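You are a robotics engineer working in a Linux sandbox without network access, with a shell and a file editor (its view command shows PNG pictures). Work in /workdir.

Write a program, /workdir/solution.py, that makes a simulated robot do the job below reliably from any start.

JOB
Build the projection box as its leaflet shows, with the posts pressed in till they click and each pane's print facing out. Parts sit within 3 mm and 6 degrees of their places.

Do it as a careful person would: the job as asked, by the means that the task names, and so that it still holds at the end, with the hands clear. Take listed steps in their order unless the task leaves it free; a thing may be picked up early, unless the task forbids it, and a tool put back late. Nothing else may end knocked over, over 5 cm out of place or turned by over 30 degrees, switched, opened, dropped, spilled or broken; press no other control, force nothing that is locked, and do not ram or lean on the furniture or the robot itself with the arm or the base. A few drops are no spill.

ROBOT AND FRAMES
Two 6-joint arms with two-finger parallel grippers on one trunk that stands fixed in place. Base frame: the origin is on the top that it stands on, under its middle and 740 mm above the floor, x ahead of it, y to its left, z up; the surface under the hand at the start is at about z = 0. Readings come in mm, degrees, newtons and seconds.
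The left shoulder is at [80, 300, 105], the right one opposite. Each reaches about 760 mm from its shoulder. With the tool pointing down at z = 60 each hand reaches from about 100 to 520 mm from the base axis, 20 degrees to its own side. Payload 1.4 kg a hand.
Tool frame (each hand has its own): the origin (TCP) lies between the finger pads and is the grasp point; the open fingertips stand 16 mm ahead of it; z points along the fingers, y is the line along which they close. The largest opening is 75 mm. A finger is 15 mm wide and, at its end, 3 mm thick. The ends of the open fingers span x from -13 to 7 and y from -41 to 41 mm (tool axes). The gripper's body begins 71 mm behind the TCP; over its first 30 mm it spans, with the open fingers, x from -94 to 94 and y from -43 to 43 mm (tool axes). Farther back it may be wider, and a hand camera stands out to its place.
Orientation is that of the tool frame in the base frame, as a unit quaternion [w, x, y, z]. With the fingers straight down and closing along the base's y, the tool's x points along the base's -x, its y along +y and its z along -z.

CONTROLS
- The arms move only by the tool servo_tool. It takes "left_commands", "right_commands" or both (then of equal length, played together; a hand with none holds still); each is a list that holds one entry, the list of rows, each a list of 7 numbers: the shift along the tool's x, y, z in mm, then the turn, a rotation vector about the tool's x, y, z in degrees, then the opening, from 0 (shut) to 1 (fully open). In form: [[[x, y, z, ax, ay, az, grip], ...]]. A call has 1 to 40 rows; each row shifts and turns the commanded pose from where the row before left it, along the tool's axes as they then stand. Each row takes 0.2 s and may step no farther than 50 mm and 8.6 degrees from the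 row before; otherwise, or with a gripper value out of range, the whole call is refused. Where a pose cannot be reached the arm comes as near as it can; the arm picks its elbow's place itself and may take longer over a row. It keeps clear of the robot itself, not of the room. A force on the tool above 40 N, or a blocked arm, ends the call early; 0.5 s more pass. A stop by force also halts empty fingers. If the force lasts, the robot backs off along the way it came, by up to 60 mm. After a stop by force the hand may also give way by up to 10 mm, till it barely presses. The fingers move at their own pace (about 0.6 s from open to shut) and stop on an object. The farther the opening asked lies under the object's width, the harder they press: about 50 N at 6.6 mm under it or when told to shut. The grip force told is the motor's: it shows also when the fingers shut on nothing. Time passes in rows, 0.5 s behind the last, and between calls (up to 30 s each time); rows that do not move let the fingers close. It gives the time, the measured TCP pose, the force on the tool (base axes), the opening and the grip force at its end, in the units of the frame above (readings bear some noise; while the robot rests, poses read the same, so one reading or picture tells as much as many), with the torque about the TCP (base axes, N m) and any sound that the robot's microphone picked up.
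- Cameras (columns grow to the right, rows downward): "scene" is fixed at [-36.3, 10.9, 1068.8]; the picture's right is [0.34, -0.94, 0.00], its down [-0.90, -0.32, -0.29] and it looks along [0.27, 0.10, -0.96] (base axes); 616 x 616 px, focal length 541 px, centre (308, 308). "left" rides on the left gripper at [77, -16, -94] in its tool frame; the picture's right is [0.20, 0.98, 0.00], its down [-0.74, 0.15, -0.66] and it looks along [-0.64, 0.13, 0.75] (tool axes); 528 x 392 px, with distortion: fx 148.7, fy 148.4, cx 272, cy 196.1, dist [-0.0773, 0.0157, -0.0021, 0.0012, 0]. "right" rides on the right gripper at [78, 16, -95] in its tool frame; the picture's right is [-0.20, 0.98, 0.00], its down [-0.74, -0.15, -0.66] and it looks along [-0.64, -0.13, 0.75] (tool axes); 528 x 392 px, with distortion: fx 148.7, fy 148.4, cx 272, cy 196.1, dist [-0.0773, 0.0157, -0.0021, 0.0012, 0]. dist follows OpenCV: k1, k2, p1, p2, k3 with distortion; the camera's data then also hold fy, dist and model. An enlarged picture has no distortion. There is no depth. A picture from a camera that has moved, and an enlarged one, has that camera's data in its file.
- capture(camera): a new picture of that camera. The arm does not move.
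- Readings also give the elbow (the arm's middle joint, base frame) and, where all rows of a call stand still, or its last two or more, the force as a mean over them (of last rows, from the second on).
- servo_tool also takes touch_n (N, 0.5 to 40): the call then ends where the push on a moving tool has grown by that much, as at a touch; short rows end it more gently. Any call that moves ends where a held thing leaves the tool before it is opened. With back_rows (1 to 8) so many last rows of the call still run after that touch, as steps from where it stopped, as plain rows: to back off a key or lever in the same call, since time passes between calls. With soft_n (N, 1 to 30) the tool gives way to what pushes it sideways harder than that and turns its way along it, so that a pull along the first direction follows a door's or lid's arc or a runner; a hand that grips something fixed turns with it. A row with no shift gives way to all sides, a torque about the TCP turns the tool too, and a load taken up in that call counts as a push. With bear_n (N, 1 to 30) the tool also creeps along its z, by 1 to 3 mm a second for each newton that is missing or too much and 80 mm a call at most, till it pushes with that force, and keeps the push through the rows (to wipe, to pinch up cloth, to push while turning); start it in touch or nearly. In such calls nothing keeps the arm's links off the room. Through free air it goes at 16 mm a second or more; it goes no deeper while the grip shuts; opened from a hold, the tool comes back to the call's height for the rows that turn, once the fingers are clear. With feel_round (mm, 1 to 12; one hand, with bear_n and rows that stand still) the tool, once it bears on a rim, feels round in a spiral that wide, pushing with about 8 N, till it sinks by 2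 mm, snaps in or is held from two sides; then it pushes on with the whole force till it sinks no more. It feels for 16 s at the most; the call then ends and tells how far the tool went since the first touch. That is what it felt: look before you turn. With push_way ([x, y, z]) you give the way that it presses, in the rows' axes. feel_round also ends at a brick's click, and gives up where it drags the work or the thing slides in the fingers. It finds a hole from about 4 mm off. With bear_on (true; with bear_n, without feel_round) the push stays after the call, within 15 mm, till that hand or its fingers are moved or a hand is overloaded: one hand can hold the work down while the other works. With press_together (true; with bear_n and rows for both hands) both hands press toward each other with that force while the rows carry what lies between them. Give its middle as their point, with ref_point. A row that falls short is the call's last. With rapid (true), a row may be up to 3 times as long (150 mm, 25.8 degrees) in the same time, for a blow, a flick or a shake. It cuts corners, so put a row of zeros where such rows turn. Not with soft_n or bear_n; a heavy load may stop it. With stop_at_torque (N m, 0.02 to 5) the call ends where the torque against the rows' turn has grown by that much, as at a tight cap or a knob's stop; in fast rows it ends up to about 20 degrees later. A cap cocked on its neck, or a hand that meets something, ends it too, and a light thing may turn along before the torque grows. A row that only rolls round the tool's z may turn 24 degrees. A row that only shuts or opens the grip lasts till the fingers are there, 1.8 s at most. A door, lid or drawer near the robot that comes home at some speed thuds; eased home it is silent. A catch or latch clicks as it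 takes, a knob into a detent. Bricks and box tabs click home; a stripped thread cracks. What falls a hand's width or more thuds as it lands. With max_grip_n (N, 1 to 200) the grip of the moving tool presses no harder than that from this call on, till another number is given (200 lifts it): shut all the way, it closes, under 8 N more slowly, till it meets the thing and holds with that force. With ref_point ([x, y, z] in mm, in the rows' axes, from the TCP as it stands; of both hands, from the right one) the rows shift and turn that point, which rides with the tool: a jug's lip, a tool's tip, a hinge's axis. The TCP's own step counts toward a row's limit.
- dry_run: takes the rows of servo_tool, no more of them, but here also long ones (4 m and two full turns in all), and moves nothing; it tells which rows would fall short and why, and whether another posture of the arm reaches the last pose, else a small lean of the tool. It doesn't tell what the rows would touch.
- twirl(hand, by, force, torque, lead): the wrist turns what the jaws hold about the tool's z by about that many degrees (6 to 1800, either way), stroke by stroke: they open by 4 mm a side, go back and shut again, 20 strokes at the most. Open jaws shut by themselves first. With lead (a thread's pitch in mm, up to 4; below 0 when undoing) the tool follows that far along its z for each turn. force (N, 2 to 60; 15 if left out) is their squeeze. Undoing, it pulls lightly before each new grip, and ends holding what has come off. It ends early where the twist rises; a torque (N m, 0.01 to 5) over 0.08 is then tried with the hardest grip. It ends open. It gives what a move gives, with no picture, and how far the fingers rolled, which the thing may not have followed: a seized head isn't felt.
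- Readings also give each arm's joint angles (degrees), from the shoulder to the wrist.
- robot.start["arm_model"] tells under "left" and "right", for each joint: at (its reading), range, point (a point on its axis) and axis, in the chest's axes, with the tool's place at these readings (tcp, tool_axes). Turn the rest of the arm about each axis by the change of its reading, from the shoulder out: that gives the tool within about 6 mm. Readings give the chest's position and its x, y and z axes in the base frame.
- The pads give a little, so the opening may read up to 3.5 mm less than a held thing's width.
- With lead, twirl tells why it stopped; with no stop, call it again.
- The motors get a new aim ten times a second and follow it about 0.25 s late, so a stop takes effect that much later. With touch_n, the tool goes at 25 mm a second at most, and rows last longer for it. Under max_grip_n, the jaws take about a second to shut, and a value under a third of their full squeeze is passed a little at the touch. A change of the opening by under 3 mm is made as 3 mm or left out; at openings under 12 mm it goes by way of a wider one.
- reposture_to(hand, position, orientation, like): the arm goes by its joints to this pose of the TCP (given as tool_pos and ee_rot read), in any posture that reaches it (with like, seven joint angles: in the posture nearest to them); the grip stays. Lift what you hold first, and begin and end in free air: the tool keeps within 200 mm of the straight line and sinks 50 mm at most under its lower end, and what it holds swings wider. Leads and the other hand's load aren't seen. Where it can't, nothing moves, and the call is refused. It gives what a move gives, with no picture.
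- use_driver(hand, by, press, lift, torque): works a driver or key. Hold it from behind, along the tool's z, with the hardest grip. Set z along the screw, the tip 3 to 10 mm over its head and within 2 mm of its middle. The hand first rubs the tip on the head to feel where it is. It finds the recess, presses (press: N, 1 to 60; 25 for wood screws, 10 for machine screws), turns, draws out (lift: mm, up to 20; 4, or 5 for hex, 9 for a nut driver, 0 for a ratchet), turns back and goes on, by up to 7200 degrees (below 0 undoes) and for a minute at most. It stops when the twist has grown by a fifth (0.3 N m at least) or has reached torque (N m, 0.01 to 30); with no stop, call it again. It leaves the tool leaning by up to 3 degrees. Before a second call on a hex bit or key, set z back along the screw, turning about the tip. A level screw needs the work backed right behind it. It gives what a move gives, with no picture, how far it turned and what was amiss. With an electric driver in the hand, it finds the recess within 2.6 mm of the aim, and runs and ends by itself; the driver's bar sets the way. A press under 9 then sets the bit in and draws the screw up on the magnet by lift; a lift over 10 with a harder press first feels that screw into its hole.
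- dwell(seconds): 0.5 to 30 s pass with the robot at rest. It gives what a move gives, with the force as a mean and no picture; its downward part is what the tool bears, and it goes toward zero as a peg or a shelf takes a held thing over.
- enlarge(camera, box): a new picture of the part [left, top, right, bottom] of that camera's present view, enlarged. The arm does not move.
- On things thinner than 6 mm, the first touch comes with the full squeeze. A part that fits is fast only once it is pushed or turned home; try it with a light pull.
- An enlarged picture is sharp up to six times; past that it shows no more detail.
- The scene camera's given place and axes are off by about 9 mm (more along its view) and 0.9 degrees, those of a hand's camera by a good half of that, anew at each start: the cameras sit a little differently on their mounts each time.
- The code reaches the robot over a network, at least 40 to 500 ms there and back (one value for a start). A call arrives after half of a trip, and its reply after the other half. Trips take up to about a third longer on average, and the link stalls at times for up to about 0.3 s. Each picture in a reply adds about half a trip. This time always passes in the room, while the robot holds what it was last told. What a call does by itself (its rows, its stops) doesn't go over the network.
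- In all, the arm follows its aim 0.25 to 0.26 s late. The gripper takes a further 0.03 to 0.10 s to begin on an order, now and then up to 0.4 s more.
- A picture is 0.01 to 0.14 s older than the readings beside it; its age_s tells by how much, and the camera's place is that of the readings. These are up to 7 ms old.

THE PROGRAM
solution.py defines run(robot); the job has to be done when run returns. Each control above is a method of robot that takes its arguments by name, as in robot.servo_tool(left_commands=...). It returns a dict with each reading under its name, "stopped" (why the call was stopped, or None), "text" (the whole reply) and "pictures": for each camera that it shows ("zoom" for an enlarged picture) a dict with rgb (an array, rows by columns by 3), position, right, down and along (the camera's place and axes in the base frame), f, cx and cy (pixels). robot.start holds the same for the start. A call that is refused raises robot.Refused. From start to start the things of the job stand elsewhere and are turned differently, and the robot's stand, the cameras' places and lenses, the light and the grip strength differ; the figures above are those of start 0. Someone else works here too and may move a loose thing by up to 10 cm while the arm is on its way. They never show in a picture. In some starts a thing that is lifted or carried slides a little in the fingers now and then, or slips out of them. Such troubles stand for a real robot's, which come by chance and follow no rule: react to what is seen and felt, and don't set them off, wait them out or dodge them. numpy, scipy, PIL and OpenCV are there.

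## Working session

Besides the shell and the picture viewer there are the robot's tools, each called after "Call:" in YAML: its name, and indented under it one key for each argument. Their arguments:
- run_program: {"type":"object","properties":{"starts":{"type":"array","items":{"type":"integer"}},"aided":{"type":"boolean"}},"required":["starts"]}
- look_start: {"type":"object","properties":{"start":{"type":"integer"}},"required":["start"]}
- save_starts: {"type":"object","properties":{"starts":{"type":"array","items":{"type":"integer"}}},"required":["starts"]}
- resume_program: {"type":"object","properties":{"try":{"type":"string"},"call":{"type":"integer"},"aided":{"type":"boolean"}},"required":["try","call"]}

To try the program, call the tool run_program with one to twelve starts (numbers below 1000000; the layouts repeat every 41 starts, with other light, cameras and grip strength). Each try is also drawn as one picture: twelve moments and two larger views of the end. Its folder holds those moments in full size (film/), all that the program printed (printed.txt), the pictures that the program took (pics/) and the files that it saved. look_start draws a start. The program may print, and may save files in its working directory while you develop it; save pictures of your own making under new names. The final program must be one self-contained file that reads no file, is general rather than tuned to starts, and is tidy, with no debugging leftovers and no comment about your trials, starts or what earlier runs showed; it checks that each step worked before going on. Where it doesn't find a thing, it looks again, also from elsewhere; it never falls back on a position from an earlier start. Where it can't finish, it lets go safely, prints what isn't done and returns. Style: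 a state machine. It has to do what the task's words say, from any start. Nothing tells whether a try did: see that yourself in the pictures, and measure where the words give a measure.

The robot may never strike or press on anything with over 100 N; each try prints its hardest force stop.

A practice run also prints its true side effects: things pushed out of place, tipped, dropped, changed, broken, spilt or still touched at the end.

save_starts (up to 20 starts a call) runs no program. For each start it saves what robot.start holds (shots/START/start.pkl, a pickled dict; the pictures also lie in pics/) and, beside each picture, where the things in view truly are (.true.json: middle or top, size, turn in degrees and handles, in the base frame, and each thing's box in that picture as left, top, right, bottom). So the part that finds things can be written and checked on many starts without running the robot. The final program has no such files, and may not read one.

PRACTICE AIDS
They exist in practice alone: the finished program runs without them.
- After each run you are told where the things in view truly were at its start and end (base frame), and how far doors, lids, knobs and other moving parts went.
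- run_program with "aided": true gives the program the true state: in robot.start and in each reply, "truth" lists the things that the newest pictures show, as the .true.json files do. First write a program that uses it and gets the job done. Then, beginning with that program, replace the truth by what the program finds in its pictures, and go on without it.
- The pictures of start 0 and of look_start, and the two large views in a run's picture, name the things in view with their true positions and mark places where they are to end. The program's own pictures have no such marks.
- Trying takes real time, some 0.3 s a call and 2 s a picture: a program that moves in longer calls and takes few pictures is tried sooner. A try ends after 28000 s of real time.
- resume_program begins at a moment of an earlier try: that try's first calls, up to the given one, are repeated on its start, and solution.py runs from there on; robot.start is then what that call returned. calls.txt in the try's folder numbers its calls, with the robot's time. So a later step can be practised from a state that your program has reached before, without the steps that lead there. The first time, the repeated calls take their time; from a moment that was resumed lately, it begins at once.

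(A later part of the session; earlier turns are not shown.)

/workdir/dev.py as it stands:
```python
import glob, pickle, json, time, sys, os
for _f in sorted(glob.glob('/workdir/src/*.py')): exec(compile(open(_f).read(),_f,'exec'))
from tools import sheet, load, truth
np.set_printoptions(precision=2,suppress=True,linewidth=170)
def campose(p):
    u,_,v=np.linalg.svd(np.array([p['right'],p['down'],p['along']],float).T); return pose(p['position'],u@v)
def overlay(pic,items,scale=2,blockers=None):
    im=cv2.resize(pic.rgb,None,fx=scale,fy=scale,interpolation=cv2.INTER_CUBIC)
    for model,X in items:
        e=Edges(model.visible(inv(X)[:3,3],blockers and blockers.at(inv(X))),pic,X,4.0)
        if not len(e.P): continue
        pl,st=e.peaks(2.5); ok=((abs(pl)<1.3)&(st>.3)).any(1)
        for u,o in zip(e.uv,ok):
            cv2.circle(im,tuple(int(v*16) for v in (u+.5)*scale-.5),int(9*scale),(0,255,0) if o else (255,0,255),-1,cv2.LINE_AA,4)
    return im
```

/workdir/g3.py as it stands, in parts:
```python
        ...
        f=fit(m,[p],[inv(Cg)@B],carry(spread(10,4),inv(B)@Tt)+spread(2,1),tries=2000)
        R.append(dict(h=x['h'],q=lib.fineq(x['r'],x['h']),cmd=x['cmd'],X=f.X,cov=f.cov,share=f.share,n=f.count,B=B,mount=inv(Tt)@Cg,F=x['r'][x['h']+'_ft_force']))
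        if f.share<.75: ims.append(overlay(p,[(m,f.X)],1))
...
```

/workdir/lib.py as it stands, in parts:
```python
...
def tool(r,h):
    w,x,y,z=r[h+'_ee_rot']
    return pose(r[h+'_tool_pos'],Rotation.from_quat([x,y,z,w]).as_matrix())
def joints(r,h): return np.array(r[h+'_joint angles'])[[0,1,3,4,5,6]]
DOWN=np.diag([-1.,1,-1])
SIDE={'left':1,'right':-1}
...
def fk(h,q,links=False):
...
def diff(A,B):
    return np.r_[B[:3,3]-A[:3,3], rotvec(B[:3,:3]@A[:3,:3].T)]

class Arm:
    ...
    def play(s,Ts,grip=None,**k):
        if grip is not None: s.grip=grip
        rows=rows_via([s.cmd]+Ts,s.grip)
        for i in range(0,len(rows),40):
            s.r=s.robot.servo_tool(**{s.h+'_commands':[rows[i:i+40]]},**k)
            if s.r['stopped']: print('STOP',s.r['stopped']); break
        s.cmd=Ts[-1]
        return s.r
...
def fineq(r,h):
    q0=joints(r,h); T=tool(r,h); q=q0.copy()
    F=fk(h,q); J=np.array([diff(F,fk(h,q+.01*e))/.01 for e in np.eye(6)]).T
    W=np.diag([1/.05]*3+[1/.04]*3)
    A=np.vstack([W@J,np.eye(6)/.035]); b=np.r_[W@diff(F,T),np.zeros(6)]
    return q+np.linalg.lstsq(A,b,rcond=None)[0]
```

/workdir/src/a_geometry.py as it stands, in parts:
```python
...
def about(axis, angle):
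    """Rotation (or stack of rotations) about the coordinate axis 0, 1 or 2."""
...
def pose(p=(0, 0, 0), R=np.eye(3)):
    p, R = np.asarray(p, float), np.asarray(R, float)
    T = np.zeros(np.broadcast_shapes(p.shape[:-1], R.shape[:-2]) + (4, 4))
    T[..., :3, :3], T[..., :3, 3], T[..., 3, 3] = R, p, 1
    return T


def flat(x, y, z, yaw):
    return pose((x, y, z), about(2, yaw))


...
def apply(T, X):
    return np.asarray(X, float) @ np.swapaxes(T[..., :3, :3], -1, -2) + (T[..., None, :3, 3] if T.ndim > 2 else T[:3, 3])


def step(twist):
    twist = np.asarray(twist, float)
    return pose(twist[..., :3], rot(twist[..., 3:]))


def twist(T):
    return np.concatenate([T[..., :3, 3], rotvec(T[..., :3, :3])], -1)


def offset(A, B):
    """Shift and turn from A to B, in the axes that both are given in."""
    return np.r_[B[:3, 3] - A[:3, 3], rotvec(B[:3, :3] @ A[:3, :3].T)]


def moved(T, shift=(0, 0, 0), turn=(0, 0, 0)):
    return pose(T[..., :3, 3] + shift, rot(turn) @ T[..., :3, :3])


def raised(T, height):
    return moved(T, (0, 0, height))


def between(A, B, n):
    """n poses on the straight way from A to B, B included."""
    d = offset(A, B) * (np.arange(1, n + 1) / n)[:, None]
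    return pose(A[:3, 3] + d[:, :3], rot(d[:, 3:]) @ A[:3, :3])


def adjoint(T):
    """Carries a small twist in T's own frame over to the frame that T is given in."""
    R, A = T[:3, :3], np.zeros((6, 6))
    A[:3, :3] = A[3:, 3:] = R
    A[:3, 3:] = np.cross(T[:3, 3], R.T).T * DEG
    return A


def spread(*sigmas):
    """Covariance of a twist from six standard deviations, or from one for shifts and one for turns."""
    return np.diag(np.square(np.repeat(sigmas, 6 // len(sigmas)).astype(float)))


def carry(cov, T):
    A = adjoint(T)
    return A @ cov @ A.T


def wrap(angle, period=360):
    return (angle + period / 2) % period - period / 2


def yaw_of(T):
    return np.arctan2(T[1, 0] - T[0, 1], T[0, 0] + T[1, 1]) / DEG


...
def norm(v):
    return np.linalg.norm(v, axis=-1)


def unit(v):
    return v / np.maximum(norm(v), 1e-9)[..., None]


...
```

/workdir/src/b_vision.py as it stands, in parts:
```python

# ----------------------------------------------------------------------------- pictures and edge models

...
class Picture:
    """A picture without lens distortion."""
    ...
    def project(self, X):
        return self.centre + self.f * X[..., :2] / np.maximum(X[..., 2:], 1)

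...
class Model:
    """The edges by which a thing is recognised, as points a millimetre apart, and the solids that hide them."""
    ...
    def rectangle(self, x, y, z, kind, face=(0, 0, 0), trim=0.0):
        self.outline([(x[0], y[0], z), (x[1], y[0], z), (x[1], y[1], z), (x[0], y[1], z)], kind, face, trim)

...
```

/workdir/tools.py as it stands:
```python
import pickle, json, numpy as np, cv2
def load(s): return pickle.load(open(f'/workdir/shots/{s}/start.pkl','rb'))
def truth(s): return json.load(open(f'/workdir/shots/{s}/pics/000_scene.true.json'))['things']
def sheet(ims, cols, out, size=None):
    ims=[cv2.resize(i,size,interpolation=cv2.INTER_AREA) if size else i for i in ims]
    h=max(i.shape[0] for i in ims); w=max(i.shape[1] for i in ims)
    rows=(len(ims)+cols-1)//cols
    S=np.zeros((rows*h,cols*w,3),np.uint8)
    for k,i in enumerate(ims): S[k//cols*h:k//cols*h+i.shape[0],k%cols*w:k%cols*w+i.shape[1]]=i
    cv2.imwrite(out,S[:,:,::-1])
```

```bash
cd /workdir; cat > g5.py <<'E'
from lib import *
o=pickle.load(open('runs/009_start2/out.pkl','rb'))
for h,q0 in [('right',np.array([55,20,90,20,95,20.])),('left',np.array([30,-5,90,60,80,-30.]))]:
    E=[];Tq=[]
    for x in o:
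        if x[0]!=h: continue
        q=q0+x[2]; F=fk(h,q); J=np.array([diff(F,fk(h,q+.01*e))/.01 for e in np.eye(6)])
        tau=J[:,:3]@x[3]/1000*57.3+J[:,3:]@np.array(x[4])
        E.append(x[1]-x[2]); Tq.append(tau)
    E=np.array(E);Tq=np.array(Tq)
    for j in range(6):
        c=np.polyfit(E[:,j],Tq[:,j],1); print(h,j,'kp %.1f Nm/rad off %.2f resid %.3f'%(c[0]*57.3,c[1],np.std(Tq[:,j]-np.polyval(c,E[:,j]))), 'lag range',np.percentile(E[:,j],[10,90]))
for s in (2,5,9):
    o=pickle.load(open(f'runs/010_start{s}/out.pkl','rb'))
    for h in SIDE:
        X=[x for x in o if x['h']==h]; Q=np.array([x['cmd'] for x in X]); E=np.array([x['cmd']-fineq(x['r'],h) for x in X])[1:]; S=np.sign(np.diff(Q,axis=0)); big=abs(np.diff(Q,axis=0))>5
        print(s,h,'+',np.array([E[(S[:,j]>0)&big[:,j],j].mean() for j in range(6)]),'-',np.array([E[(S[:,j]<0)&big[:,j],j].mean() for j in range(6)]),'sd',np.array([E[(S[:,j]>0)&big[:,j],j].std() for j in range(6)]))
        if s==5 and h=='left': print(np.c_[E,np.diff(Q,axis=0)][:29])
E
python3 g5.py
```

```text
right 0 kp -28.3 Nm/rad off 0.05 resid 0.281 lag range [-0.4   0.41]
right 1 kp -40.1 Nm/rad off -0.03 resid 0.271 lag range [-1.64  1.  ]
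right 2 kp -46.8 Nm/rad off 0.17 resid 0.405 lag range [-1.07  0.98]
right 3 kp -20.9 Nm/rad off 0.01 resid 0.223 lag range [-1.17  0.98]
right 4 kp 3.2 Nm/rad off -0.02 resid 0.095 lag range [-0.47  0.71]
right 5 kp -2.4 Nm/rad off -0.00 resid 0.035 lag range [-0.58  0.54]
left 0 kp -27.5 Nm/rad off -0.04 resid 0.185 lag range [-0.61  0.55]
left 1 kp -32.8 Nm/rad off -0.08 resid 0.239 lag range [-1.34  0.68]
left 2 kp -40.6 Nm/rad off 0.31 resid 0.375 lag range [-0.51  1.19]
left 3 kp -13.0 Nm/rad off -0.12 resid 0.269 lag range [-1.25  0.43]
left 4 kp 7.4 Nm/rad off 0.04 resid 0.106 lag range [-0.73  0.65]
left 5 kp -6.9 Nm/rad off -0.01 resid 0.049 lag range [-0.73  0.58]
2 left + [0.06 0.59 0.89 0.74 0.44 0.22] - [-0.74 -0.78 -1.03 -0.69 -1.   -1.02] sd [0.48 0.29 0.18 0.38 0.37 0.23]
2 right + [0.34 0.94 0.91 0.55 0.76 0.57] - [-0.28 -0.73 -0.95 -1.07 -0.53 -0.56] sd [0.11 0.33 0.23 0.31 0.23 0.19]
5 left + [0.19 0.82 0.76 0.96 0.43 0.46] - [-0.57 -0.65 -1.13 -1.04 -0.83 -0.83] sd [0.17 0.3  0.16 0.21 0.24 0.18]
[[   0.31    0.39    0.79   -0.89    0.71   -0.66   32.     10.9    15.99  -12.49   16.97 -113.59]
 [  -0.43   -0.66   -0.97   -1.34   -0.47    0.53  -16.34   -7.72   -4.     -5.69  -23.4     4.12]
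 [  -0.42    0.54   -0.82    0.67   -0.73   -0.64  -38.45   34.95  -29.17   20.97  -41.18  -11.47]
 [   0.4     1.08   -0.92    0.88    0.38    0.73   15.67   26.06  -27.28    5.73   28.89  106.78]
 [  -0.45   -1.07    0.77   -0.9    -0.79   -0.77   -6.14  -29.13   51.31  -44.13  -21.86   -4.89]
 [   0.2    -0.88   -0.81    0.83    0.45   -0.82   34.41   -7.95  -17.18   32.2    38.29 -134.08]
 [  -0.7    -0.87    0.87   -1.21   -1.02    0.57  -27.55  -10.84    4.38  -10.02  -26.09  121.79]
 [  -0.67   -0.5     0.69    0.86    0.26   -1.04  -24.21   -2.4     5.     21.66    5.51  -55.69]
 [  -0.19   -0.18    0.64   -0.98    0.18   -0.85   42.04  -21.15   18.08   -5.86   16.87 -109.12]
 [   0.29    0.42    1.01   -1.49    0.84    0.31   33.43   12.16   15.46  -47.27   32.6     3.54]
 [  -0.66    1.02   -1.3     1.22   -1.07    0.25  -62.93   29.57  -67.59   65.36  -79.19   86.04]
 [   0.22    0.64    0.95   -1.21    0.69    0.4    51.33    6.87    5.63  -12.69   84.92   83.59]
 [  -0.58    0.8    -1.02    0.8    -1.04   -0.74  -52.42   -0.07   -3.64    0.73  -81.22  -57.55]
 [   0.28   -0.81    0.92   -1.25    0.43   -0.89   26.95  -26.1    41.26  -23.89   32.44  -19.37]
 [  -0.63    0.91   -0.81    0.6     0.33   -0.93   -4.33   46.56  -58.57   31.56   13.99  -68.93]
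 [   0.27   -1.21   -0.25   -0.15    0.55    0.59   17.31   -2.27   -1.14   -0.34    1.96  125.62]
 [  -0.55   -1.08    0.94   -1.16   -0.72   -0.67  -23.03  -29.41   40.33  -25.11  -30.06  -50.42]
 [   0.2    -0.53    0.61   -0.98    0.41   -0.98   34.17  -13.68   19.99   -1.35   27.26 -102.67]
 [  -0.59   -0.2     0.39   -0.97   -0.84    0.54  -36.16  -12.26    4.3    -8.16  -24.63   38.91]
 [   0.11    0.79   -1.35   -0.85    0.33   -0.91   24.56   29.33   -9.8    -9.77   28.89  -18.26]
 [  -0.67   -0.62   -1.21    1.19   -0.66    0.32  -22.14   -3.94  -25.35   32.72   -4.29  175.34]
 [  -0.44   -0.48    0.75   -0.9    -0.81   -0.62  -26.86  -18.69   37.72  -11.88  -45.94  -22.57]
 [   0.26    0.81   -0.25   -0.91    0.71    0.69    1.54    3.11   -0.89  -12.86    3.69    4.12]
 [  -0.66    1.08   -1.58    1.16    0.72   -1.04  -13.97   17.09  -18.82   33.42    6.27  -32.03]
 [   0.28    0.66   -0.93   -1.09    0.46    0.6    45.29    2.89  -23.18  -15.11   41.5    65.11]
 [  -0.62   -0.51    0.61    1.04   -0.84   -0.79  -19.41  -17.33   14.29   11.13  -38.02  -76.93]
 [  -0.13   -0.57    0.69   -1.01   -0.13    0.13   15.82   -4.03   22.05  -34.22    8.71   13.34]
 [  -0.57    1.35   -1.56    1.15    0.41    0.48  -15.89   47.32  -56.51   45.45   16.25   59.1 ]
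 [  -0.57   -0.51    0.43   -0.51   -0.8    -0.82   -2.76  -50.74   74.63  -65.66  -43.4  -208.91]]
5 right + [0.29 0.88 0.79 0.8  0.64 0.46] - [-0.39 -0.85 -0.96 -0.88 -0.87 -0.82] sd [0.07 0.32 0.15 0.27 0.15 0.19]
9 left + [0.3  1.33 0.65 1.05 0.63 0.46] - [-0.44 -0.98 -1.38 -0.89 -0.97 -0.59] sd [0.05 0.24 0.14 0.31 0.16 0.11]
9 right + [0.36 0.36 1.04 0.45 0.82 0.38] - [-0.47 -0.79 -0.63 -0.99 -0.72 -0.71] sd [0.25 0.22 0.12 0.2  0.23 0.26]
```

```bash
cd /workdir; cat > src/c_kinematics.py <<'E'


# ----------------------------------------------------------------------------- the arms' kinematics

SIDES = {"left": 1, "right": -1}
LIMITS = np.array([[-148, 173], [-88, 118], [2, 175], [-88, 88], [2, 178], [-118, 118]], float)
UPPER_ARM, FOREARM, WRIST, HAND = np.array([[0, 0, 264], [245, 0, 60], [0, 0, -74], [44, 0, 166.3]])
SHOULDER = 20 * EX


def foot_of(side):
    return np.array([60.0, 300.0 * side, 105.0])


def chain(side, q, stretch=np.zeros(4)):
    """The tool's pose and the places of shoulder, elbow, wrist and the wrist's centre, for (a stack of) joint angles."""
    def link(R, v, more=0.0):
        return (R @ v) * (1 + np.asarray(more)[..., None] / norm(v))

    q = np.moveaxis(np.asarray(q, float), -1, 0)
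    stretch = np.moveaxis(stretch, -1, 0)
    R1 = about(2, -side * q[0])
    R4 = R1 @ about(1, q[1] + q[2] + q[3] - 180)
    R = R4 @ about(0, side * (q[4] - 90)) @ about(2, side * q[5]) @ DOWN
    shoulder = foot_of(side) + link(R1, SHOULDER)
    elbow = shoulder + link(R1 @ about(1, q[1]), UPPER_ARM, stretch[0])
    wrist = elbow + link(R1 @ about(1, q[1] + q[2] - 90), FOREARM, stretch[1])
    centre = wrist + link(R4, WRIST, stretch[2])
    return pose(centre + link(R, HAND, stretch[3]), R), np.stack([shoulder, elbow, wrist, centre], -2)


def forward(side, q):
    return chain(side, q)[0]


def inverse(side, T):
    """Joint angles with the elbow up for (a stack of) tool poses; NaN where out of reach."""
    R = T[..., :3, :3]
    centre = T[..., :3, 3] - R @ HAND - foot_of(side)
    swing = np.arctan2(centre[..., 1], centre[..., 0]) / DEG
    M = about(2, -swing) @ R @ DOWN
    sway = np.arcsin(np.clip(-M[..., 1, 2], -1, 1)) / DEG
    pitch = np.arctan2(M[..., 0, 2], M[..., 2, 2])
    roll = np.arctan2(M[..., 1, 0], M[..., 1, 1]) / DEG
    x = norm(centre[..., :2]) - SHOULDER[0] - WRIST[2] * np.sin(pitch)
    z = centre[..., 2] - WRIST[2] * np.cos(pitch)
    a, b = norm(UPPER_ARM), norm(FOREARM)
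    cosine = (x * x + z * z - a * a - b * b) / (2 * a * b)
    bend = np.arccos(np.where(abs(cosine) <= 1, cosine, np.nan))
    lean = (np.arctan2(x, z) - np.arctan2(b * np.sin(bend), a + b * cosine)) / DEG
    elbow = (bend + np.arctan2(FOREARM[2], FOREARM[0])) / DEG
    return np.stack([-side * swing, lean, elbow, wrap(pitch / DEG - lean - elbow + 180), 90 + side * sway, side * roll], -1)


def room(q):
    """Degrees to the nearest joint limit."""
    return np.nan_to_num(np.minimum(q - LIMITS[:, 0], LIMITS[:, 1] - q).min(-1), nan=-999)


def jacobian(side, q):
    """The tool's twist, in its own frame, per degree of each joint."""
    return twist(inv(forward(side, q)) @ forward(side, q + 0.01 * np.eye(6))).T / 0.01


def gravity(side, q):
    """The torques (N m) that the arm's own weight puts on its joints, roughly."""
    T, points = chain(side, q)
    shoulder, elbow, wrist, centre = np.moveaxis(points, -2, 0)
    masses = [((shoulder + elbow) / 2, 1.3), ((elbow + wrist) / 2, 1.0), ((wrist + centre) / 2, 0.4),
              (centre + T[..., :3, :3] @ (10, 0, 60), 0.9)]
    across = about(2, -side * q[..., 0])[..., 1]
    axes = [(shoulder, across, 0), (elbow, across, 1), (wrist, across, 2),
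            (centre, side * np.cross(across, unit(wrist - centre)), 3), (centre, -side * T[..., :3, 2], 3)]
    torques = [sum((np.cross(c - p, -0.00981 * m * EZ) * axis).sum(-1) for c, m in masses[k:]) for p, axis, k in axes]
    return np.stack([0 * torques[0]] + torques, -1)


class Calibration:
    """Learns from sightings of the base where the hands and their cameras truly are for given readings."""

    # Per arm: joint zeros, sag per N m, backlash, gear error, the foot's pose, the camera's mount, link lengths.
    MEAN = np.r_[np.zeros(6), 0, 0.08, 0.08, 0.35, 0.5, 0.3, -0.17, -0.06, -0.02, -0.03, -0.06, -0.07, np.zeros(22)]
    SIGMA = np.r_[2.5, 1.5, 1.5, 3.5, 2.5, 4.0, 0.01, 0.06, 0.12, 0.15, 0.4, 0.6, np.full(6, 0.05), np.full(6, 0.3),
                  2, 2, 2, 0.4, 0.8, 0.5, 4, 4, 8, 0.4, 0.4, 0.4, 1.5, 1.5, 1.0, 1.0]
    N = len(MEAN)

    def __init__(self, mounts):
        self.mounts = mounts
        self.values = {side: self.MEAN.copy() for side in mounts}
        self.covs = {side: np.diag(self.SIGMA ** 2) for side in mounts}
        self.sightings = []
        self.places = []

    def tool(self, side, q, push=0.0, values=None):
        """The true tool pose for readings q; push is the way in which each motor last drove."""
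        v = self.values[side] if values is None else values
        q = np.asarray(q, float)
        true = q + v[..., :6] + v[..., 6:12] * gravity(side, q) + v[..., 12:18] * push \
            + v[..., 18:24] * (q - (0, 0, 90, 45, 90, 0)) / 60
        foot = pose(foot_of(side))
        return foot @ step(v[..., 24:30]) @ inv(foot) @ chain(side, true, v[..., 36:])[0]

    def mount(self, side, values=None):
        return self.mounts[side] @ step((self.values[side] if values is None else values)[..., 30:36])

    def readings(self, side, T, push=0.0, rounds=3):
        """The readings at which the tool is truly at T."""
        wanted = inverse(side, T)
        q = wanted - self.values[side][:6]
        for _ in range(rounds):
            good = np.isfinite(q).all(-1, keepdims=True)
            q = np.where(good, q + wanted - inverse(side, self.tool(side, np.where(good, q, 90.0), push)), np.nan)
        return q

    def _cameras(self, side, q, push):
        """The camera's poses, and their twists per parameter."""
        values = self.values[side] + np.r_[np.zeros((1, self.N)), np.diag(self.SIGMA) * 1e-3]
        C = self.tool(side, q[:, None], push[:, None], values) @ self.mount(side, values)
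        J = twist((inv(C[:, :1]) @ C[:, 1:]).reshape(-1, 4, 4)).reshape(len(q), self.N, 6)
        return C[:, 0], np.swapaxes(J, 1, 2) / (self.SIGMA * 1e-3)

    def doubt(self, side, q):
        """Covariance of the camera's pose, in its own frame."""
        J = self._cameras(side, q[None], np.zeros((1, 6)))[1][0]
        return J @ self.covs[side] @ J.T + carry(spread(0.8, 0.25), inv(self.mounts[side]))

    def new_place(self, B):
        """The base stands somewhere new from here on."""
        self.places.append(np.array([B[0, 3], B[1, 3], yaw_of(B)]))

    def base(self):
        x, y, yaw = self.places[-1]
        return flat(x, y, 0, yaw)

    def learn(self, side, q, push, found):
        """Adds a fit of the base and solves for both arms and all places of the base together."""
        self.sightings.append((side, q, push, found.X, found.cov, len(self.places) - 1))
        first = {s: k * self.N for k, s in enumerate(self.values)}
        size = 2 * self.N + 3 * len(self.places)
        for _ in range(4):
            H, g = np.eye(size) * 1e-6, np.zeros(size)
            for s, k in first.items():
                own = slice(k, k + self.N)
                H[own, own] += np.diag(self.SIGMA ** -2.0)
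                g[own] += (self.MEAN - self.values[s]) / self.SIGMA ** 2
                mine = [m for m in self.sightings if m[0] == s]
                cameras = zip(*self._cameras(s, *(np.array([m[i] for m in mine]) for i in (1, 2)))) if mine else ()
                for (_, _, _, X, cov, place), (C, JC) in zip(mine, cameras):
                    x, y, yaw = self.places[place]
                    B = flat(x, y, 0, yaw)
                    error = twist(inv(B) @ C @ X)
                    J = np.zeros((6, size))
                    J[:, own] = -adjoint(inv(X)) @ JC
                    column = 2 * self.N + 3 * place
                    J[:3, column:column + 2], J[5, column + 2] = B[:2, :3].T, 1
                    W = np.linalg.inv(cov + carry(spread(0.5, 0.12), inv(self.mounts[s] @ X)))
                    W /= 1 + error @ W @ error / 40 * (len(mine) > 3)
                    H += J.T @ W @ J
                    g += J.T @ W @ error
            cov = np.linalg.inv(H)
            change = cov @ g
            for s, k in first.items():
                self.values[s] = self.values[s] + change[k:k + self.N]
                self.covs[s] = cov[k:k + self.N, k:k + self.N]
            self.places = list(np.array(self.places) + change[2 * self.N:].reshape(-1, 3))
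            if abs(change).max() < 0.05:
                break
E
cat > g6.py <<'E'
from dev import *
res=pickle.load(open('tmp/cal.pkl','rb'))
for s,R in res.items():
    R=[r for r in R if r['share']>.7]
    for k in (2,4,7,12,22):
        c=Calibration({SIDES[r['h']]:r['mount'] for r in R}); c.new_place(R[0]['B']@flat(10,-10,0,4))
        t=time.time()
        for h in SIDES:
            for r in [r for r in R if r['h']==h][:k]: c.learn(SIDES[h],r['q'],np.tanh((r['cmd']-r['q'])/.2),Fit(r['X'],r['cov'],0,0,0))
        o=''
        for h,sd in SIDES.items():
            E=[];chi=[]
            for r in [r for r in R if r['h']==h][-8:]:
                T=c.tool(sd,r['q'],np.tanh((r['cmd']-r['q'])/.2)); Cm=c.base()@inv(r['X']); E.append(twist(inv(T)@Cm@inv(c.mount(sd))))
                e=twist(inv(T@c.mount(sd))@Cm); chi.append(e@np.linalg.solve(c.doubt(sd,r['q']),e))
            o+=' %s chi %.0f'%(np.sqrt(np.mean(np.square(E),0)),np.mean(chi))
        print(s,k,'%.1fs'%(time.time()-t),offset(R[0]['B'],c.base())[[0,1,5]],o, c.values[1][30:33],c.values[-1][30:33])
E
python3 g6.py
```

```text
2 2 0.1s [12.3   3.7   2.41]  [1.1  1.47 2.18 0.26 0.31 0.21] chi 1 [1.91 2.47 1.34 0.38 0.42 0.12] chi 3 [1.87 3.63 4.69] [-2.33  1.49 -1.32]
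2 4 0.1s [10.56  5.34  2.78]  [0.82 0.78 0.67 0.23 0.15 0.12] chi 1 [2.09 2.78 1.57 0.44 0.37 0.12] chi 5 [0.81 5.16 2.59] [-1.85  0.99 -0.22]
2 7 0.2s [10.24  4.64  2.53]  [0.82 0.35 0.46 0.22 0.13 0.15] chi 1 [1.8  2.03 1.32 0.41 0.4  0.12] chi 6 [1.1  4.66 4.01] [-2.61  1.74 -0.84]
2 12 0.4s [9.22 5.48 2.5 ]  [0.58 0.42 0.45 0.22 0.16 0.16] chi 1 [1.63 1.55 1.29 0.37 0.41 0.11] chi 6 [1.21 5.62 3.47] [-3.05  0.63  0.66]
2 22 0.9s [9.28 5.79 2.53]  [0.5  0.4  0.46 0.22 0.14 0.14] chi 1 [1.67 1.47 1.29 0.33 0.4  0.12] chi 6 [1.08 5.9  3.06] [-3.24  0.4   0.72]
5 2 0.1s [-1.69  5.08  0.87]  [1.21 1.07 1.24 0.13 0.16 0.34] chi 1 [1.4  1.45 1.53 0.23 0.1  0.29] chi 1 [-1.42 -0.72  5.13] [0.35 1.72 2.92]
5 4 0.1s [-4.01  6.14  0.98]  [0.97 1.02 1.14 0.22 0.22 0.15] chi 1 [0.78 0.69 0.95 0.17 0.08 0.19] chi 1 [-1.56  0.14  4.58] [-0.42  0.76  7.47]
5 7 0.2s [-4.43  3.48  0.74]  [0.74 0.71 0.53 0.12 0.19 0.12] chi 1 [0.48 0.47 0.38 0.16 0.06 0.08] chi 1 [-1.18 -1.31  5.69] [-0.44  0.96  7.04]
5 12 0.3s [-4.5   3.71  0.72]  [0.72 0.67 0.57 0.1  0.16 0.13] chi 1 [0.46 0.51 0.38 0.14 0.06 0.09] chi 1 [-1.19 -1.69  6.07] [-0.38  0.71  7.16]
5 22 0.8s [-4.35  3.81  0.75]  [0.61 0.65 0.46 0.09 0.14 0.11] chi 1 [0.39 0.59 0.42 0.15 0.07 0.08] chi 1 [-1.11 -1.88  6.5 ] [-0.35  0.5   7.19]
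9 2 0.1s [2.68 6.77 1.53]  [7.04 3.17 2.74 0.59 0.55 0.39] chi 3 [1.81 1.38 1.58 0.55 0.21 0.27] chi 3 [-0.28  1.24  5.45] [ 1.64  2.06 14.53]
9 4 0.1s [2.04 7.3  1.58]  [2.55 1.69 1.62 0.15 0.1  0.15] chi 2 [1.54 1.22 1.   0.37 0.2  0.21] chi 3 [0.26 4.92 3.25] [ 1.47  0.9  16.48]
9 7 0.2s [1.91 5.49 1.35]  [0.9  0.56 0.79 0.1  0.07 0.11] chi 1 [1.28 1.03 1.3  0.31 0.18 0.21] chi 4 [1.07 6.36 2.37] [ 1.84  2.39 15.62]
9 12 0.3s [1.6  5.54 1.27]  [0.6  0.57 0.5  0.12 0.11 0.12] chi 1 [1.32 0.93 1.34 0.31 0.18 0.2 ] chi 4 [1.26 7.02 1.96] [ 1.68  2.08 16.  ]
9 22 0.9s [1.4  5.61 1.28]  [0.47 0.48 0.42 0.08 0.08 0.09] chi 1 [1.32 0.74 1.42 0.32 0.17 0.2 ] chi 5 [1.27 7.43 1.72] [ 1.48  2.41 15.62]
```

```bash
cd /workdir; cat > src/d_arm.py <<'E'


# ----------------------------------------------------------------------------- driving an arm

FRICTION_LAG = np.array([0.37, 0.85, 0.92, 0.90, 0.70, 0.60])
OPENING = 75.0


def camera_pose(data):
    u, _, v = np.linalg.svd(np.array([data["right"], data["down"], data["along"]], float).T)
    return pose(data["position"], u @ v)


def read_pose(reply, name):
    w, x, y, z = reply[name + "_ee_rot"]
    return pose(reply[name + "_tool_pos"], Rotation.from_quat([x, y, z, w]).as_matrix())


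class Arm:
    """One arm, driven joint by joint. q is what its motors read, aim what they were last told."""

    def __init__(self, robot, name, calibration):
        self.robot, self.name, self.side, self.calibration = robot, name, SIDES[name], calibration
        self.lens = robot.start["pictures"][name]
        self.grip = 1.0
        self.read(robot.start)
        self.aim = self.q.copy()

    def read(self, reply):
        """Takes the readings; the tool's pose refines the joint angles, which are rounded."""
        self.reply = reply
        q = np.array(reply[self.name + "_joint angles"], float)[[0, 1, 3, 4, 5, 6]]
        weight = np.repeat([20.0, 25.0], 3)
        A = np.r_[jacobian(self.side, q) * weight[:, None], np.eye(6) * 30]
        b = np.r_[twist(inv(forward(self.side, q)) @ read_pose(reply, self.name)) * weight, np.zeros(6)]
        self.q = q + np.linalg.lstsq(A, b, rcond=None)[0]
        self.width = reply[self.name + "_width"]
        self.force = np.array(reply.get(self.name + "_mean force", reply[self.name + "_ft_force"]), float)

    @property
    def push(self):
        return np.tanh((self.aim - self.q) / 0.2)

    @property
    def tool(self):
        return self.calibration.tool(self.side, self.q, self.push)

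    @property
    def mount(self):
        return self.calibration.mount(self.side)

    @property
    def camera(self):
        return self.tool @ self.mount

    def readings(self, T, push=0.0):
        return self.calibration.readings(self.side, T, push)

    def rows(self, aims, grip):
        rows, here = [], forward(self.side, self.aim)
        for goal in forward(self.side, np.array(aims)):
            d = offset(here, goal)
            for there in between(here, goal, int(max(norm(d[:3]) / 48, norm(d[3:]) / 8.3)) + 1):
                rows.append([float(v) for v in twist(inv(here) @ there)] + [float(grip)])
                here = there
        return rows

    def drive(self, aims, grip=None, **options):
        """Sends the motors through these aims, 0.2 s each. Tells why the robot stopped early, if it did."""
        self.grip = self.grip if grip is None else grip
        aims = np.clip(aims, LIMITS[:, 0] + 0.2, LIMITS[:, 1] - 0.2)
        rows = self.rows(aims, self.grip)
        for k in range(0, len(rows), 40):
            self.read(self.robot.servo_tool(**{self.name + "_commands": [rows[k:k + 40]]}, **options))
            if self.reply["stopped"]:
                self.aim = self.q.copy()
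                return self.reply["stopped"]
        self.aim = aims[-1]
        return None

    def led(self, path, moves=0.15):
        """Aims that lead each joint along a path by its friction's lag."""
        aims, lead, last = [], self.aim - self.q, self.q
        for q in path:
            going = abs(q - last) > moves
            lead = np.where(going, np.sign(q - last) * FRICTION_LAG, lead)
            last = np.where(going, q, last)
            aims.append(q + lead)
        return aims

    def swing(self, corners, speed=1.0, grip=None):
        """Goes by straight lines of the joints through these postures, easing in and out."""
        corners = np.r_[self.q[None], np.reshape(corners, (-1, 6))]
        tools = forward(self.side, corners)
        costs = [max(abs(b - a).max() / 6, norm(B[:3, 3] - A[:3, 3]) / 35, 1e-3) / speed
                 for a, b, A, B in zip(corners, corners[1:], tools, tools[1:])]
        marks = np.r_[0, np.cumsum(costs)]
        t = np.linspace(0, 1, int(marks[-1] * 1.25) + 4)[1:]
        t = 0.4 * t + 0.3 * (1 - np.cos(np.pi * t))
        path = np.column_stack([np.interp(t * marks[-1], marks, c) for c in corners.T])
        return self.drive(self.led(np.r_[path, path[-1:]]), grip)

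    def line(self, T, pace):
        here = self.tool
        d = offset(here, T)
        return self.readings(between(here, T, int(max(norm(d[:3]) / pace, norm(d[3:]) / (0.4 * pace))) + 1))

    def glide(self, T, pace=6.0, grip=None, **options):
        """Moves the true tool straight to T, so many mm a row."""
        path = self.line(T, pace)
        return self.drive(self.led(np.r_[path, path[-1:]]), grip, **options)

    def shoot(self, points=None, margin=6):
        """A picture of the whole view, or one enlarged round these points of the camera's frame."""
        if points is None:
            return Picture(self.robot.capture(camera=self.name)["pictures"][self.name])
        lens = self.lens
        points = points[points[:, 2] > 0.35 * norm(points)]
        size = np.array(lens["rgb"].shape[1::-1])
        if not len(points):
            return self.shoot()
        K = np.array([[lens["f"], 0, lens["cx"]], [0, lens.get("fy", lens["f"]), lens["cy"]], [0, 0, 1]], float)
        uv = cv2.projectPoints(points, np.zeros(3), np.zeros(3), K, np.array(lens.get("dist", np.zeros(5)), float))[0][:, 0]
        lo, hi = np.clip(uv.min(0) - margin, 0, size), np.clip(uv.max(0) + margin, 0, size)
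        half = size * np.clip(((hi - lo) / size).max(), 1 / 6, 1) / 2
        middle = np.clip((lo + hi) / 2, half, size - half)
        box = [int(round(v)) for v in np.r_[middle - half, middle + half]]
        return Picture(self.robot.enlarge(camera=self.name, box=box)["pictures"]["zoom"])
E
cat > exp.py <<'E'
from dev import *
BASE=Model(); H=18
BASE.rectangle((-100,100),(-100,100),H,BRIGHT,EZ,5)
for x,y in itertools.product((-65,65),repeat=2): BASE.rectangle((x-6.25,x+6.25),(y-6.25,y+6.25),H,DARK,EZ)
BASE.rectangle((80,94),(-35,35),H,GREEN,EZ); BASE.rectangle((-35,35),(-94,-80),H,BLUE,EZ)
PARK=np.array([-10,-30,100,60,90,0.])
def find(r,name): return [t for t in r['truth'] if t['name']==name]
def setup(robot,n=6):
    st=robot.start
    cal=Calibration({s:inv(read_pose(st,h))@camera_pose(st['pictures'][h]) for h,s in SIDES.items()})
    A={h:Arm(robot,h,cal) for h in SIDES}
    b=find(st,'projection base')[0]; B0=flat(*b['centre'][:2],0,b['yaw']); cal.new_place(B0); X=B0[:3,3]+18*EZ
    for a in A.values():
        a.glide(moved(a.tool,(0,0,80),(0,-30,0)),20); a.swing(PARK)
    rng=np.random.default_rng(1)
    for h,a in A.items():
        k=0
        while k<n:
            q=np.array([rng.uniform(-20,85),rng.uniform(-45,45),rng.uniform(50,140),rng.uniform(-10,83),rng.uniform(45,135),rng.uniform(-110,110)*(k>0)])
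            T,L=chain(a.side,q); C=T@a.mount; Xc=apply(inv(C),X)
            if T[2,3]<175 or C[2,3]<200 or L[3,2]<230 or max(T[0,3],C[0,3],L[3,0])>450 or T[0,3]<170 or C[0,3]<150: continue
            if not(Xc[2]>100 and abs(Xc[0]/Xc[2])<.9 and -1<Xc[1]/Xc[2]<-.15): continue
            d=C[:3,3]-X
            if norm(d)>380 or d[2]<.6*norm(d): continue
            P=forward(a.side,a.q+(q-a.q)*np.linspace(0,1,8)[:,None])
            if min(P[:,2,3].min(),(P@a.mount)[:,2,3].min()-25)<160: continue
            a.swing(q); X0=inv(a.camera)@cal.base()
            p=a.shoot(apply(X0,BASE.rows[::20,:3]),25 if k==0 else 10)
            f=fit(BASE,[p],[X0],carry(cal.doubt(a.side,a.q),inv(X0))+spread(3,3,.1,.1,.1,1.5),tries=3000)
            print(h,k,f.share,twist(inv(X0)@f.X))
            if f.share>.7: cal.learn(a.side,a.q,a.push,f); k+=1
        a.swing(PARK)
    return cal,A['left'],A['right'],cal.base()@inv(B0)
def save(name,o): pickle.dump(o,open('/workdir/tmp/'+name+'.pkl','wb'))
def restore(robot,name):
    cal,st,W=pickle.load(open('/workdir/tmp/'+name+'.pkl','rb')); A=[]
    for h in SIDES:
        a=Arm.__new__(Arm); a.__dict__.update(st[h]); a.robot=robot; a.calibration=cal; A.append(a)
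    return cal,A[0],A[1],W
def store(name,cal,L,R,W):
    save(name,(cal,{a.name:{k:v for k,v in a.__dict__.items() if k not in('robot','calibration')} for a in (L,R)},W))
def grasp_rot(az,pitch,roll=0): return about(2,az)@about(1,-pitch)@DOWN@about(2,roll)
E
cat > solution.py <<'E'
import sys
sys.path.insert(0,'/workdir')
from exp import *
def run(robot):
    cal,L,R,W=setup(robot); store('s2',cal,L,R,W); print('setup done',R.reply['t'])
    out=[]
    sc=robot.start['pictures']['scene']; S=camera_pose(sc); P=Picture(sc)
    def scene(X,r):
        u=P.project(apply(inv(S),X)); h=r*sc['f']/1200
        return robot.enlarge(camera='scene',box=[int(u[0]-h),int(u[1]-h),int(u[0]+h),int(u[1]+h)])['pictures']['zoom']
    out.append(('base',scene(cal.base()[:3,3],150),cal.base()))
    for roll,g in [(0,1),(90,1),(90,0),(0,0)]:
        T=pose((400,0,300),grasp_rot(40,88,roll)); R.swing(R.readings(T),grip=g); T=R.tool
        out.append(('grip',scene(apply(T,(-10,0,-80)),170),T,R.width))
        out.append(('grip',scene(apply(T,(-10,0,-30)),70),T,R.width))
    for g in (1,.5,.25,0):
        R.drive([R.aim]*4,g)
        out.append(('own',R.shoot(apply(inv(R.mount),[[0,-42,16],[0,42,16],[-30,42,-50],[-30,-42,-50]])),R.mount,R.width))
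    save('grip',out)
    r=robot.dry_run(right_commands=[[[0,0,0,0,0,0,0]]]); print(r['text'])
    r=robot.dry_run(right_commands=[[[0,0,600,0,0,0,0]]]); print(r['text'])
    R.swing(PARK)
    X=apply(cal.base(),(-30,30,18))
    T=pose(X+60*EZ,grasp_rot(-40,10)); L.swing(L.readings(raised(T,80)),grip=0); L.glide(T); print(offset(T,L.tool))
    for n in (3,8):
        a0=L.aim.copy(); q0=L.q.copy()
        s=L.glide(raised(T,-55),3,touch_n=n); print(s,L.reply['text'],offset(T,L.tool),L.force)
        q1=L.q.copy()
        L.drive([L.aim]*3); print(offset(T,L.tool),L.force)
        L.glide(T); print('back',offset(T,L.tool),'lag',L.aim-L.q,L.force)
E
```

```text
(no output)
```

Call:
run_program:
  starts: [2]
  aided: true

```text
start 2: the program ran to its end; ended at 152 s after 62 calls; force stops 0; side effects: none; picture: runs/011_start2/film.png
truly, at the start (base frame, mm): projection base middle [281.0, 103.0, 15.0], turned 101.0 degrees; orange step block middle [197.0, 561.0, 35.0], turned 108.0 degrees; orange round boss middle [203.0, 419.0, 28.0], turned -135.0 degrees; blue pane middle [298.0, -206.0, 57.0], turned -101.0 degrees; green pane middle [381.0, -223.0, 57.0], turned -101.0 degrees; yellow pane middle [425.0, 476.0, 25.0], turned 126.0 degrees; grooved post middle [227.0, -110.0, 70.0], turned -101.0 degrees; grooved post middle [215.0, -169.0, 70.0], turned -101.0 degrees; grooved post middle [203.0, -228.0, 70.0], turned -101.0 degrees; grooved post middle [191.0, -287.0, 70.0], turned -101.0 degrees; parts board middle [322.0, -221.0, 14.0], turned -101.0 degrees; parts board middle [356.0, 425.0, 13.0], turned -90.0 degrees; projection box leaflet middle [626.0, 110.0, 133.0], turned -90.0 degrees
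truly, at the end (base frame, mm): projection base middle [281.0, 103.0, 15.0], turned 101.0 degrees; orange step block middle [197.0, 561.0, 35.0], turned 108.0 degrees; orange round boss middle [203.0, 419.0, 28.0], turned -135.0 degrees; blue pane middle [298.0, -206.0, 57.0], turned -101.0 degrees; green pane middle [381.0, -223.0, 57.0], turned -101.0 degrees; yellow pane middle [425.0, 476.0, 25.0], turned 126.0 degrees; grooved post middle [227.0, -110.0, 70.0], turned -101.0 degrees; grooved post middle [215.0, -169.0, 70.0], turned -101.0 degrees; grooved post middle [203.0, -228.0, 70.0], turned -101.0 degrees; grooved post middle [191.0, -287.0, 70.0], turned -101.0 degrees; parts board middle [322.0, -221.0, 14.0], turned -101.0 degrees; projection box leaflet middle [626.0, 110.0, 133.0], turned -90.0 degrees; parts board middle [356.0, 425.0, 13.0], turned -90.0 degrees
ow lies on the row's line, as far along as the tool got t: 139.2
left_tool_pos: [262.6, 66.2, 35.9]
left_ee_rot: [0.092, 0.411, 0.907, -0.015]
left_ft_force: [-0.3, -0.2, 1.5]
left_wrist_torque: [0.01, -0.05, -0.02]
left_width: 0.0
left_finger_force: 37.1
left_joint angles: [50.5, 11.3, 0.0, 111.9, 46.5, 93.0, 1.5]
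left_elbow: [106.0, 244.0, 363.9]
right_tool_pos: [309.0, -345.3, 289.0]
right_ee_rot: [0.427, 0.078, 0.9, -0.036]
right_ft_force: [0.8, 0.0, 0.4]
right_wrist_torque: [-0.03, 0.03, 0.0]
right_width: 0.0
right_finger_force: 41.0
right_joint angles: [-10.8, -30.3, 0.0, 99.7, 59.9, 89.1, -0.5]
right_elbow: [-51.0, -278.9, 333.1]
left joints allow a turn about the tool's z of: [120.0, -120.0]
chest position: [-0.2, -0.1, 105.0]
chest axes: [[1.0, 0.0, 0.0], [0.0, 1.0, 0.0], [0.0, 0.0, 1.0]]
stopped in row 18 (left hand): the force on the tool changed by as much as was asked; the commanded pose now lies on the row's line, as far along as the tool got [ -0.19   0.5  -42.9   -0.28  -0.15  -0.17] [-0.3 -0.2  1.5]
[ -0.19   0.5  -42.9   -0.28  -0.15  -0.17] [-0.11 -0.02  0.23]
back [-1.34  0.95 -2.07  0.47  0.61 -0.22] lag [-0.   -1.24 -0.85  0.52  0.14  0.74] [ 0.1  1.4 -3. ]
stopped in row 17 (left hand): the force on the tool changed by as much as was asked; the commanded pose now lies on the row's line, as far along as the tool got t: 147.7
left_tool_pos: [262.2, 66.7, 35.7]
left_ee_rot: [0.087, 0.41, 0.908, -0.013]
left_ft_force: [-0.2, -0.1, 2.3]
left_wrist_torque: [0.01, 0.03, 0.01]
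left_width: 0.0
left_finger_force: 37.2
left_joint angles: [50.5, 11.8, 0.0, 111.4, 47.2, 93.0, 1.7]
left_elbow: [107.0, 243.0, 363.0]
right_tool_pos: [309.0, -345.3, 289.0]
right_ee_rot: [0.427, 0.078, 0.9, -0.036]
right_ft_force: [0.9, -0.2, 0.4]
right_wrist_torque: [0.02, -0.03, 0.0]
right_width: 0.0
right_finger_force: 40.7
right_joint angles: [-10.8, -30.3, 0.0, 99.7, 59.9, 89.1, -0.5]
right_elbow: [-51.0, -278.9, 333.1]
left joints allow a turn about the tool's z of: [120.0, -120.0]
chest position: [-0.2, -0.1, 105.0]
chest axes: [[1.0, 0.0, 0.0], [0.0, 1.0, 0.0], [0.0, 0.0, 1.0]]
stopped in row 17 (left hand): the force on the tool changed by as much as was asked; the commanded pose now lies on the row's line, as far along as the tool got [ -0.6    0.93 -43.12   0.18   0.32   0.03] [-0.2 -0.1  2.3]
[ -0.6    0.93 -43.12   0.18   0.32   0.03] [-0.31 -0.26  0.66]
back [-0.36  1.55 -3.81  0.72  0.81  0.09] lag [ 0.12 -1.64 -0.78  0.53  0.1   0.07] [-0.1  0.5 -2. ]
```

```bash
cd /workdir; D=$(ls -d runs/* | tail -1); cat $D/printed.txt | grep -v '^right_\|^chest'; sed -n 1,60p $D/calls.txt | tr '\n' ';'
```

```text
left 0 0.9970588235294118 [16.2  -4.86 -1.52 -1.19 -4.25 -5.2 ]
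left 1 1.0 [  7.75 -10.    -4.04  -2.93  -2.38   1.22]
left 2 0.9328165374677002 [-1.81  1.72 -0.11  0.18  0.26 -0.19]
left 3 0.8518518518518519 [-3.62 -0.7   1.42 -0.41  0.34 -0.18]
left 4 1.0 [ 1.12  1.44 -0.91  0.3  -0.02 -0.01]
left 5 0.9978768577494692 [-0.41  0.15 -0.17  0.06 -0.07  0.05]
right 0 0.9611940298507463 [-32.43  10.07 -20.17   6.     4.42  -2.09]
right 1 0.9487750556792873 [-2.87 -0.76 -0.7   0.16  0.16 -0.16]
right 2 0.9716713881019831 [-1.1   5.48 -6.51  0.65  0.37 -0.03]
right 3 0.9326683291770573 [-0.75  0.83 -0.5  -0.03  0.3   0.02]
right 4 0.9006772009029346 [-1.09 -2.94  0.27 -0.01  0.28  0.06]
right 5 0.9093406593406593 [ 0.1  -2.25  0.82 -0.24  0.26  0.06]
setup done 95.2
every row is in reach
right hand would fall short: row 1 (row 1: the arm is stretched; short by 324.0 mm and 0.0 degrees; no clear posture reaches the last pose from here)
[ 0.67 -0.73  0.76 -0.37 -0.04  0.42]
stopped in row 18 (left hand): the force on the tool changed by as much as was asked; the commanded pose now lies on the row's line, as far along as the tool got t: 139.2
left_tool_pos: [262.6, 66.2, 35.9]
left_ee_rot: [0.092, 0.411, 0.907, -0.015]
left_ft_force: [-0.3, -0.2, 1.5]
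left_wrist_torque: [0.01, -0.05, -0.02]
left_width: 0.0
left_finger_force: 37.1
left_joint angles: [50.5, 11.3, 0.0, 111.9, 46.5, 93.0, 1.5]
left_elbow: [106.0, 244.0, 363.9]
left joints allow a turn about the tool's z of: [120.0, -120.0]
stopped in row 18 (left hand): the force on the tool changed by as much as was asked; the commanded pose now lies on the row's line, as far along as the tool got [ -0.19   0.5  -42.9   -0.28  -0.15  -0.17] [-0.3 -0.2  1.5]
[ -0.19   0.5  -42.9   -0.28  -0.15  -0.17] [-0.11 -0.02  0.23]
back [-1.34  0.95 -2.07  0.47  0.61 -0.22] lag [-0.   -1.24 -0.85  0.52  0.14  0.74] [ 0.1  1.4 -3. ]
stopped in row 17 (left hand): the force on the tool changed by as much as was asked; the commanded pose now lies on the row's line, as far along as the tool got t: 147.7
left_tool_pos: [262.2, 66.7, 35.7]
left_ee_rot: [0.087, 0.41, 0.908, -0.013]
left_ft_force: [-0.2, -0.1, 2.3]
left_wrist_torque: [0.01, 0.03, 0.01]
left_width: 0.0
left_finger_force: 37.2
left_joint angles: [50.5, 11.8, 0.0, 111.4, 47.2, 93.0, 1.7]
left_elbow: [107.0, 243.0, 363.0]
left joints allow a turn about the tool's z of: [120.0, -120.0]
stopped in row 17 (left hand): the force on the tool changed by as much as was asked; the commanded pose now lies on the row's line, as far along as the tool got [ -0.6    0.93 -43.12   0.18   0.32   0.03] [-0.2 -0.1  2.3]
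[ -0.6    0.93 -43.12   0.18   0.32   0.03] [-0.31 -0.26  0.66]
back [-0.36  1.55 -3.81  0.72  0.81  0.09] lag [ 0.12 -1.64 -0.78  0.53  0.1   0.07] [-0.1  0.5 -2. ]
1 1.9 s servo_tool;2 4.4 s servo_tool;3 6.3 s servo_tool;4 9.0 s servo_tool;5 13.2 s servo_tool;6 13.4 s enlarge;7 19.9 s servo_tool;8 20.1 s enlarge;9 29.2 s servo_tool;10 29.4 s enlarge;11 36.9 s servo_tool;12 37.1 s enlarge;13 42.9 s servo_tool;14 43.1 s enlarge;15 51.5 s servo_tool;16 51.7 s enlarge;17 57.3 s servo_tool;18 61.7 s servo_tool;19 62.0 s enlarge;20 65.2 s servo_tool;21 65.5 s enlarge;22 70.0 s servo_tool;23 70.2 s enlarge;24 76.6 s servo_tool;25 76.8 s enlarge;26 83.3 s servo_tool;27 83.5 s enlarge;28 90.5 s servo_tool;29 90.7 s enlarge;30 95.2 s servo_tool;31 95.4 s enlarge;32 99.9 s servo_tool;33 100.1 s enlarge;34 100.4 s enlarge;35 105.6 s servo_tool;36 105.8 s enlarge;37 106.1 s enlarge;38 107.7 s servo_tool;39 107.9 s enlarge;40 108.2 s enlarge;41 113.5 s servo_tool;42 113.7 s enlarge;43 114.0 s enlarge;44 116.2 s servo_tool;45 116.4 s enlarge;46 118.2 s servo_tool;47 118.4 s enlarge;48 120.2 s servo_tool;49 120.4 s enlarge;50 122.2 s servo_tool;51 122.4 s enlarge;52 122.7 s dry_run;53 122.9 s dry_run;54 127.2 s servo_tool;55 131.2 s servo_tool;56 134.9 s servo_tool;57 139.2 s servo_tool;58 140.5 s servo_tool;59 143.0 s servo_tool;60 147.7 s servo_tool;
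```

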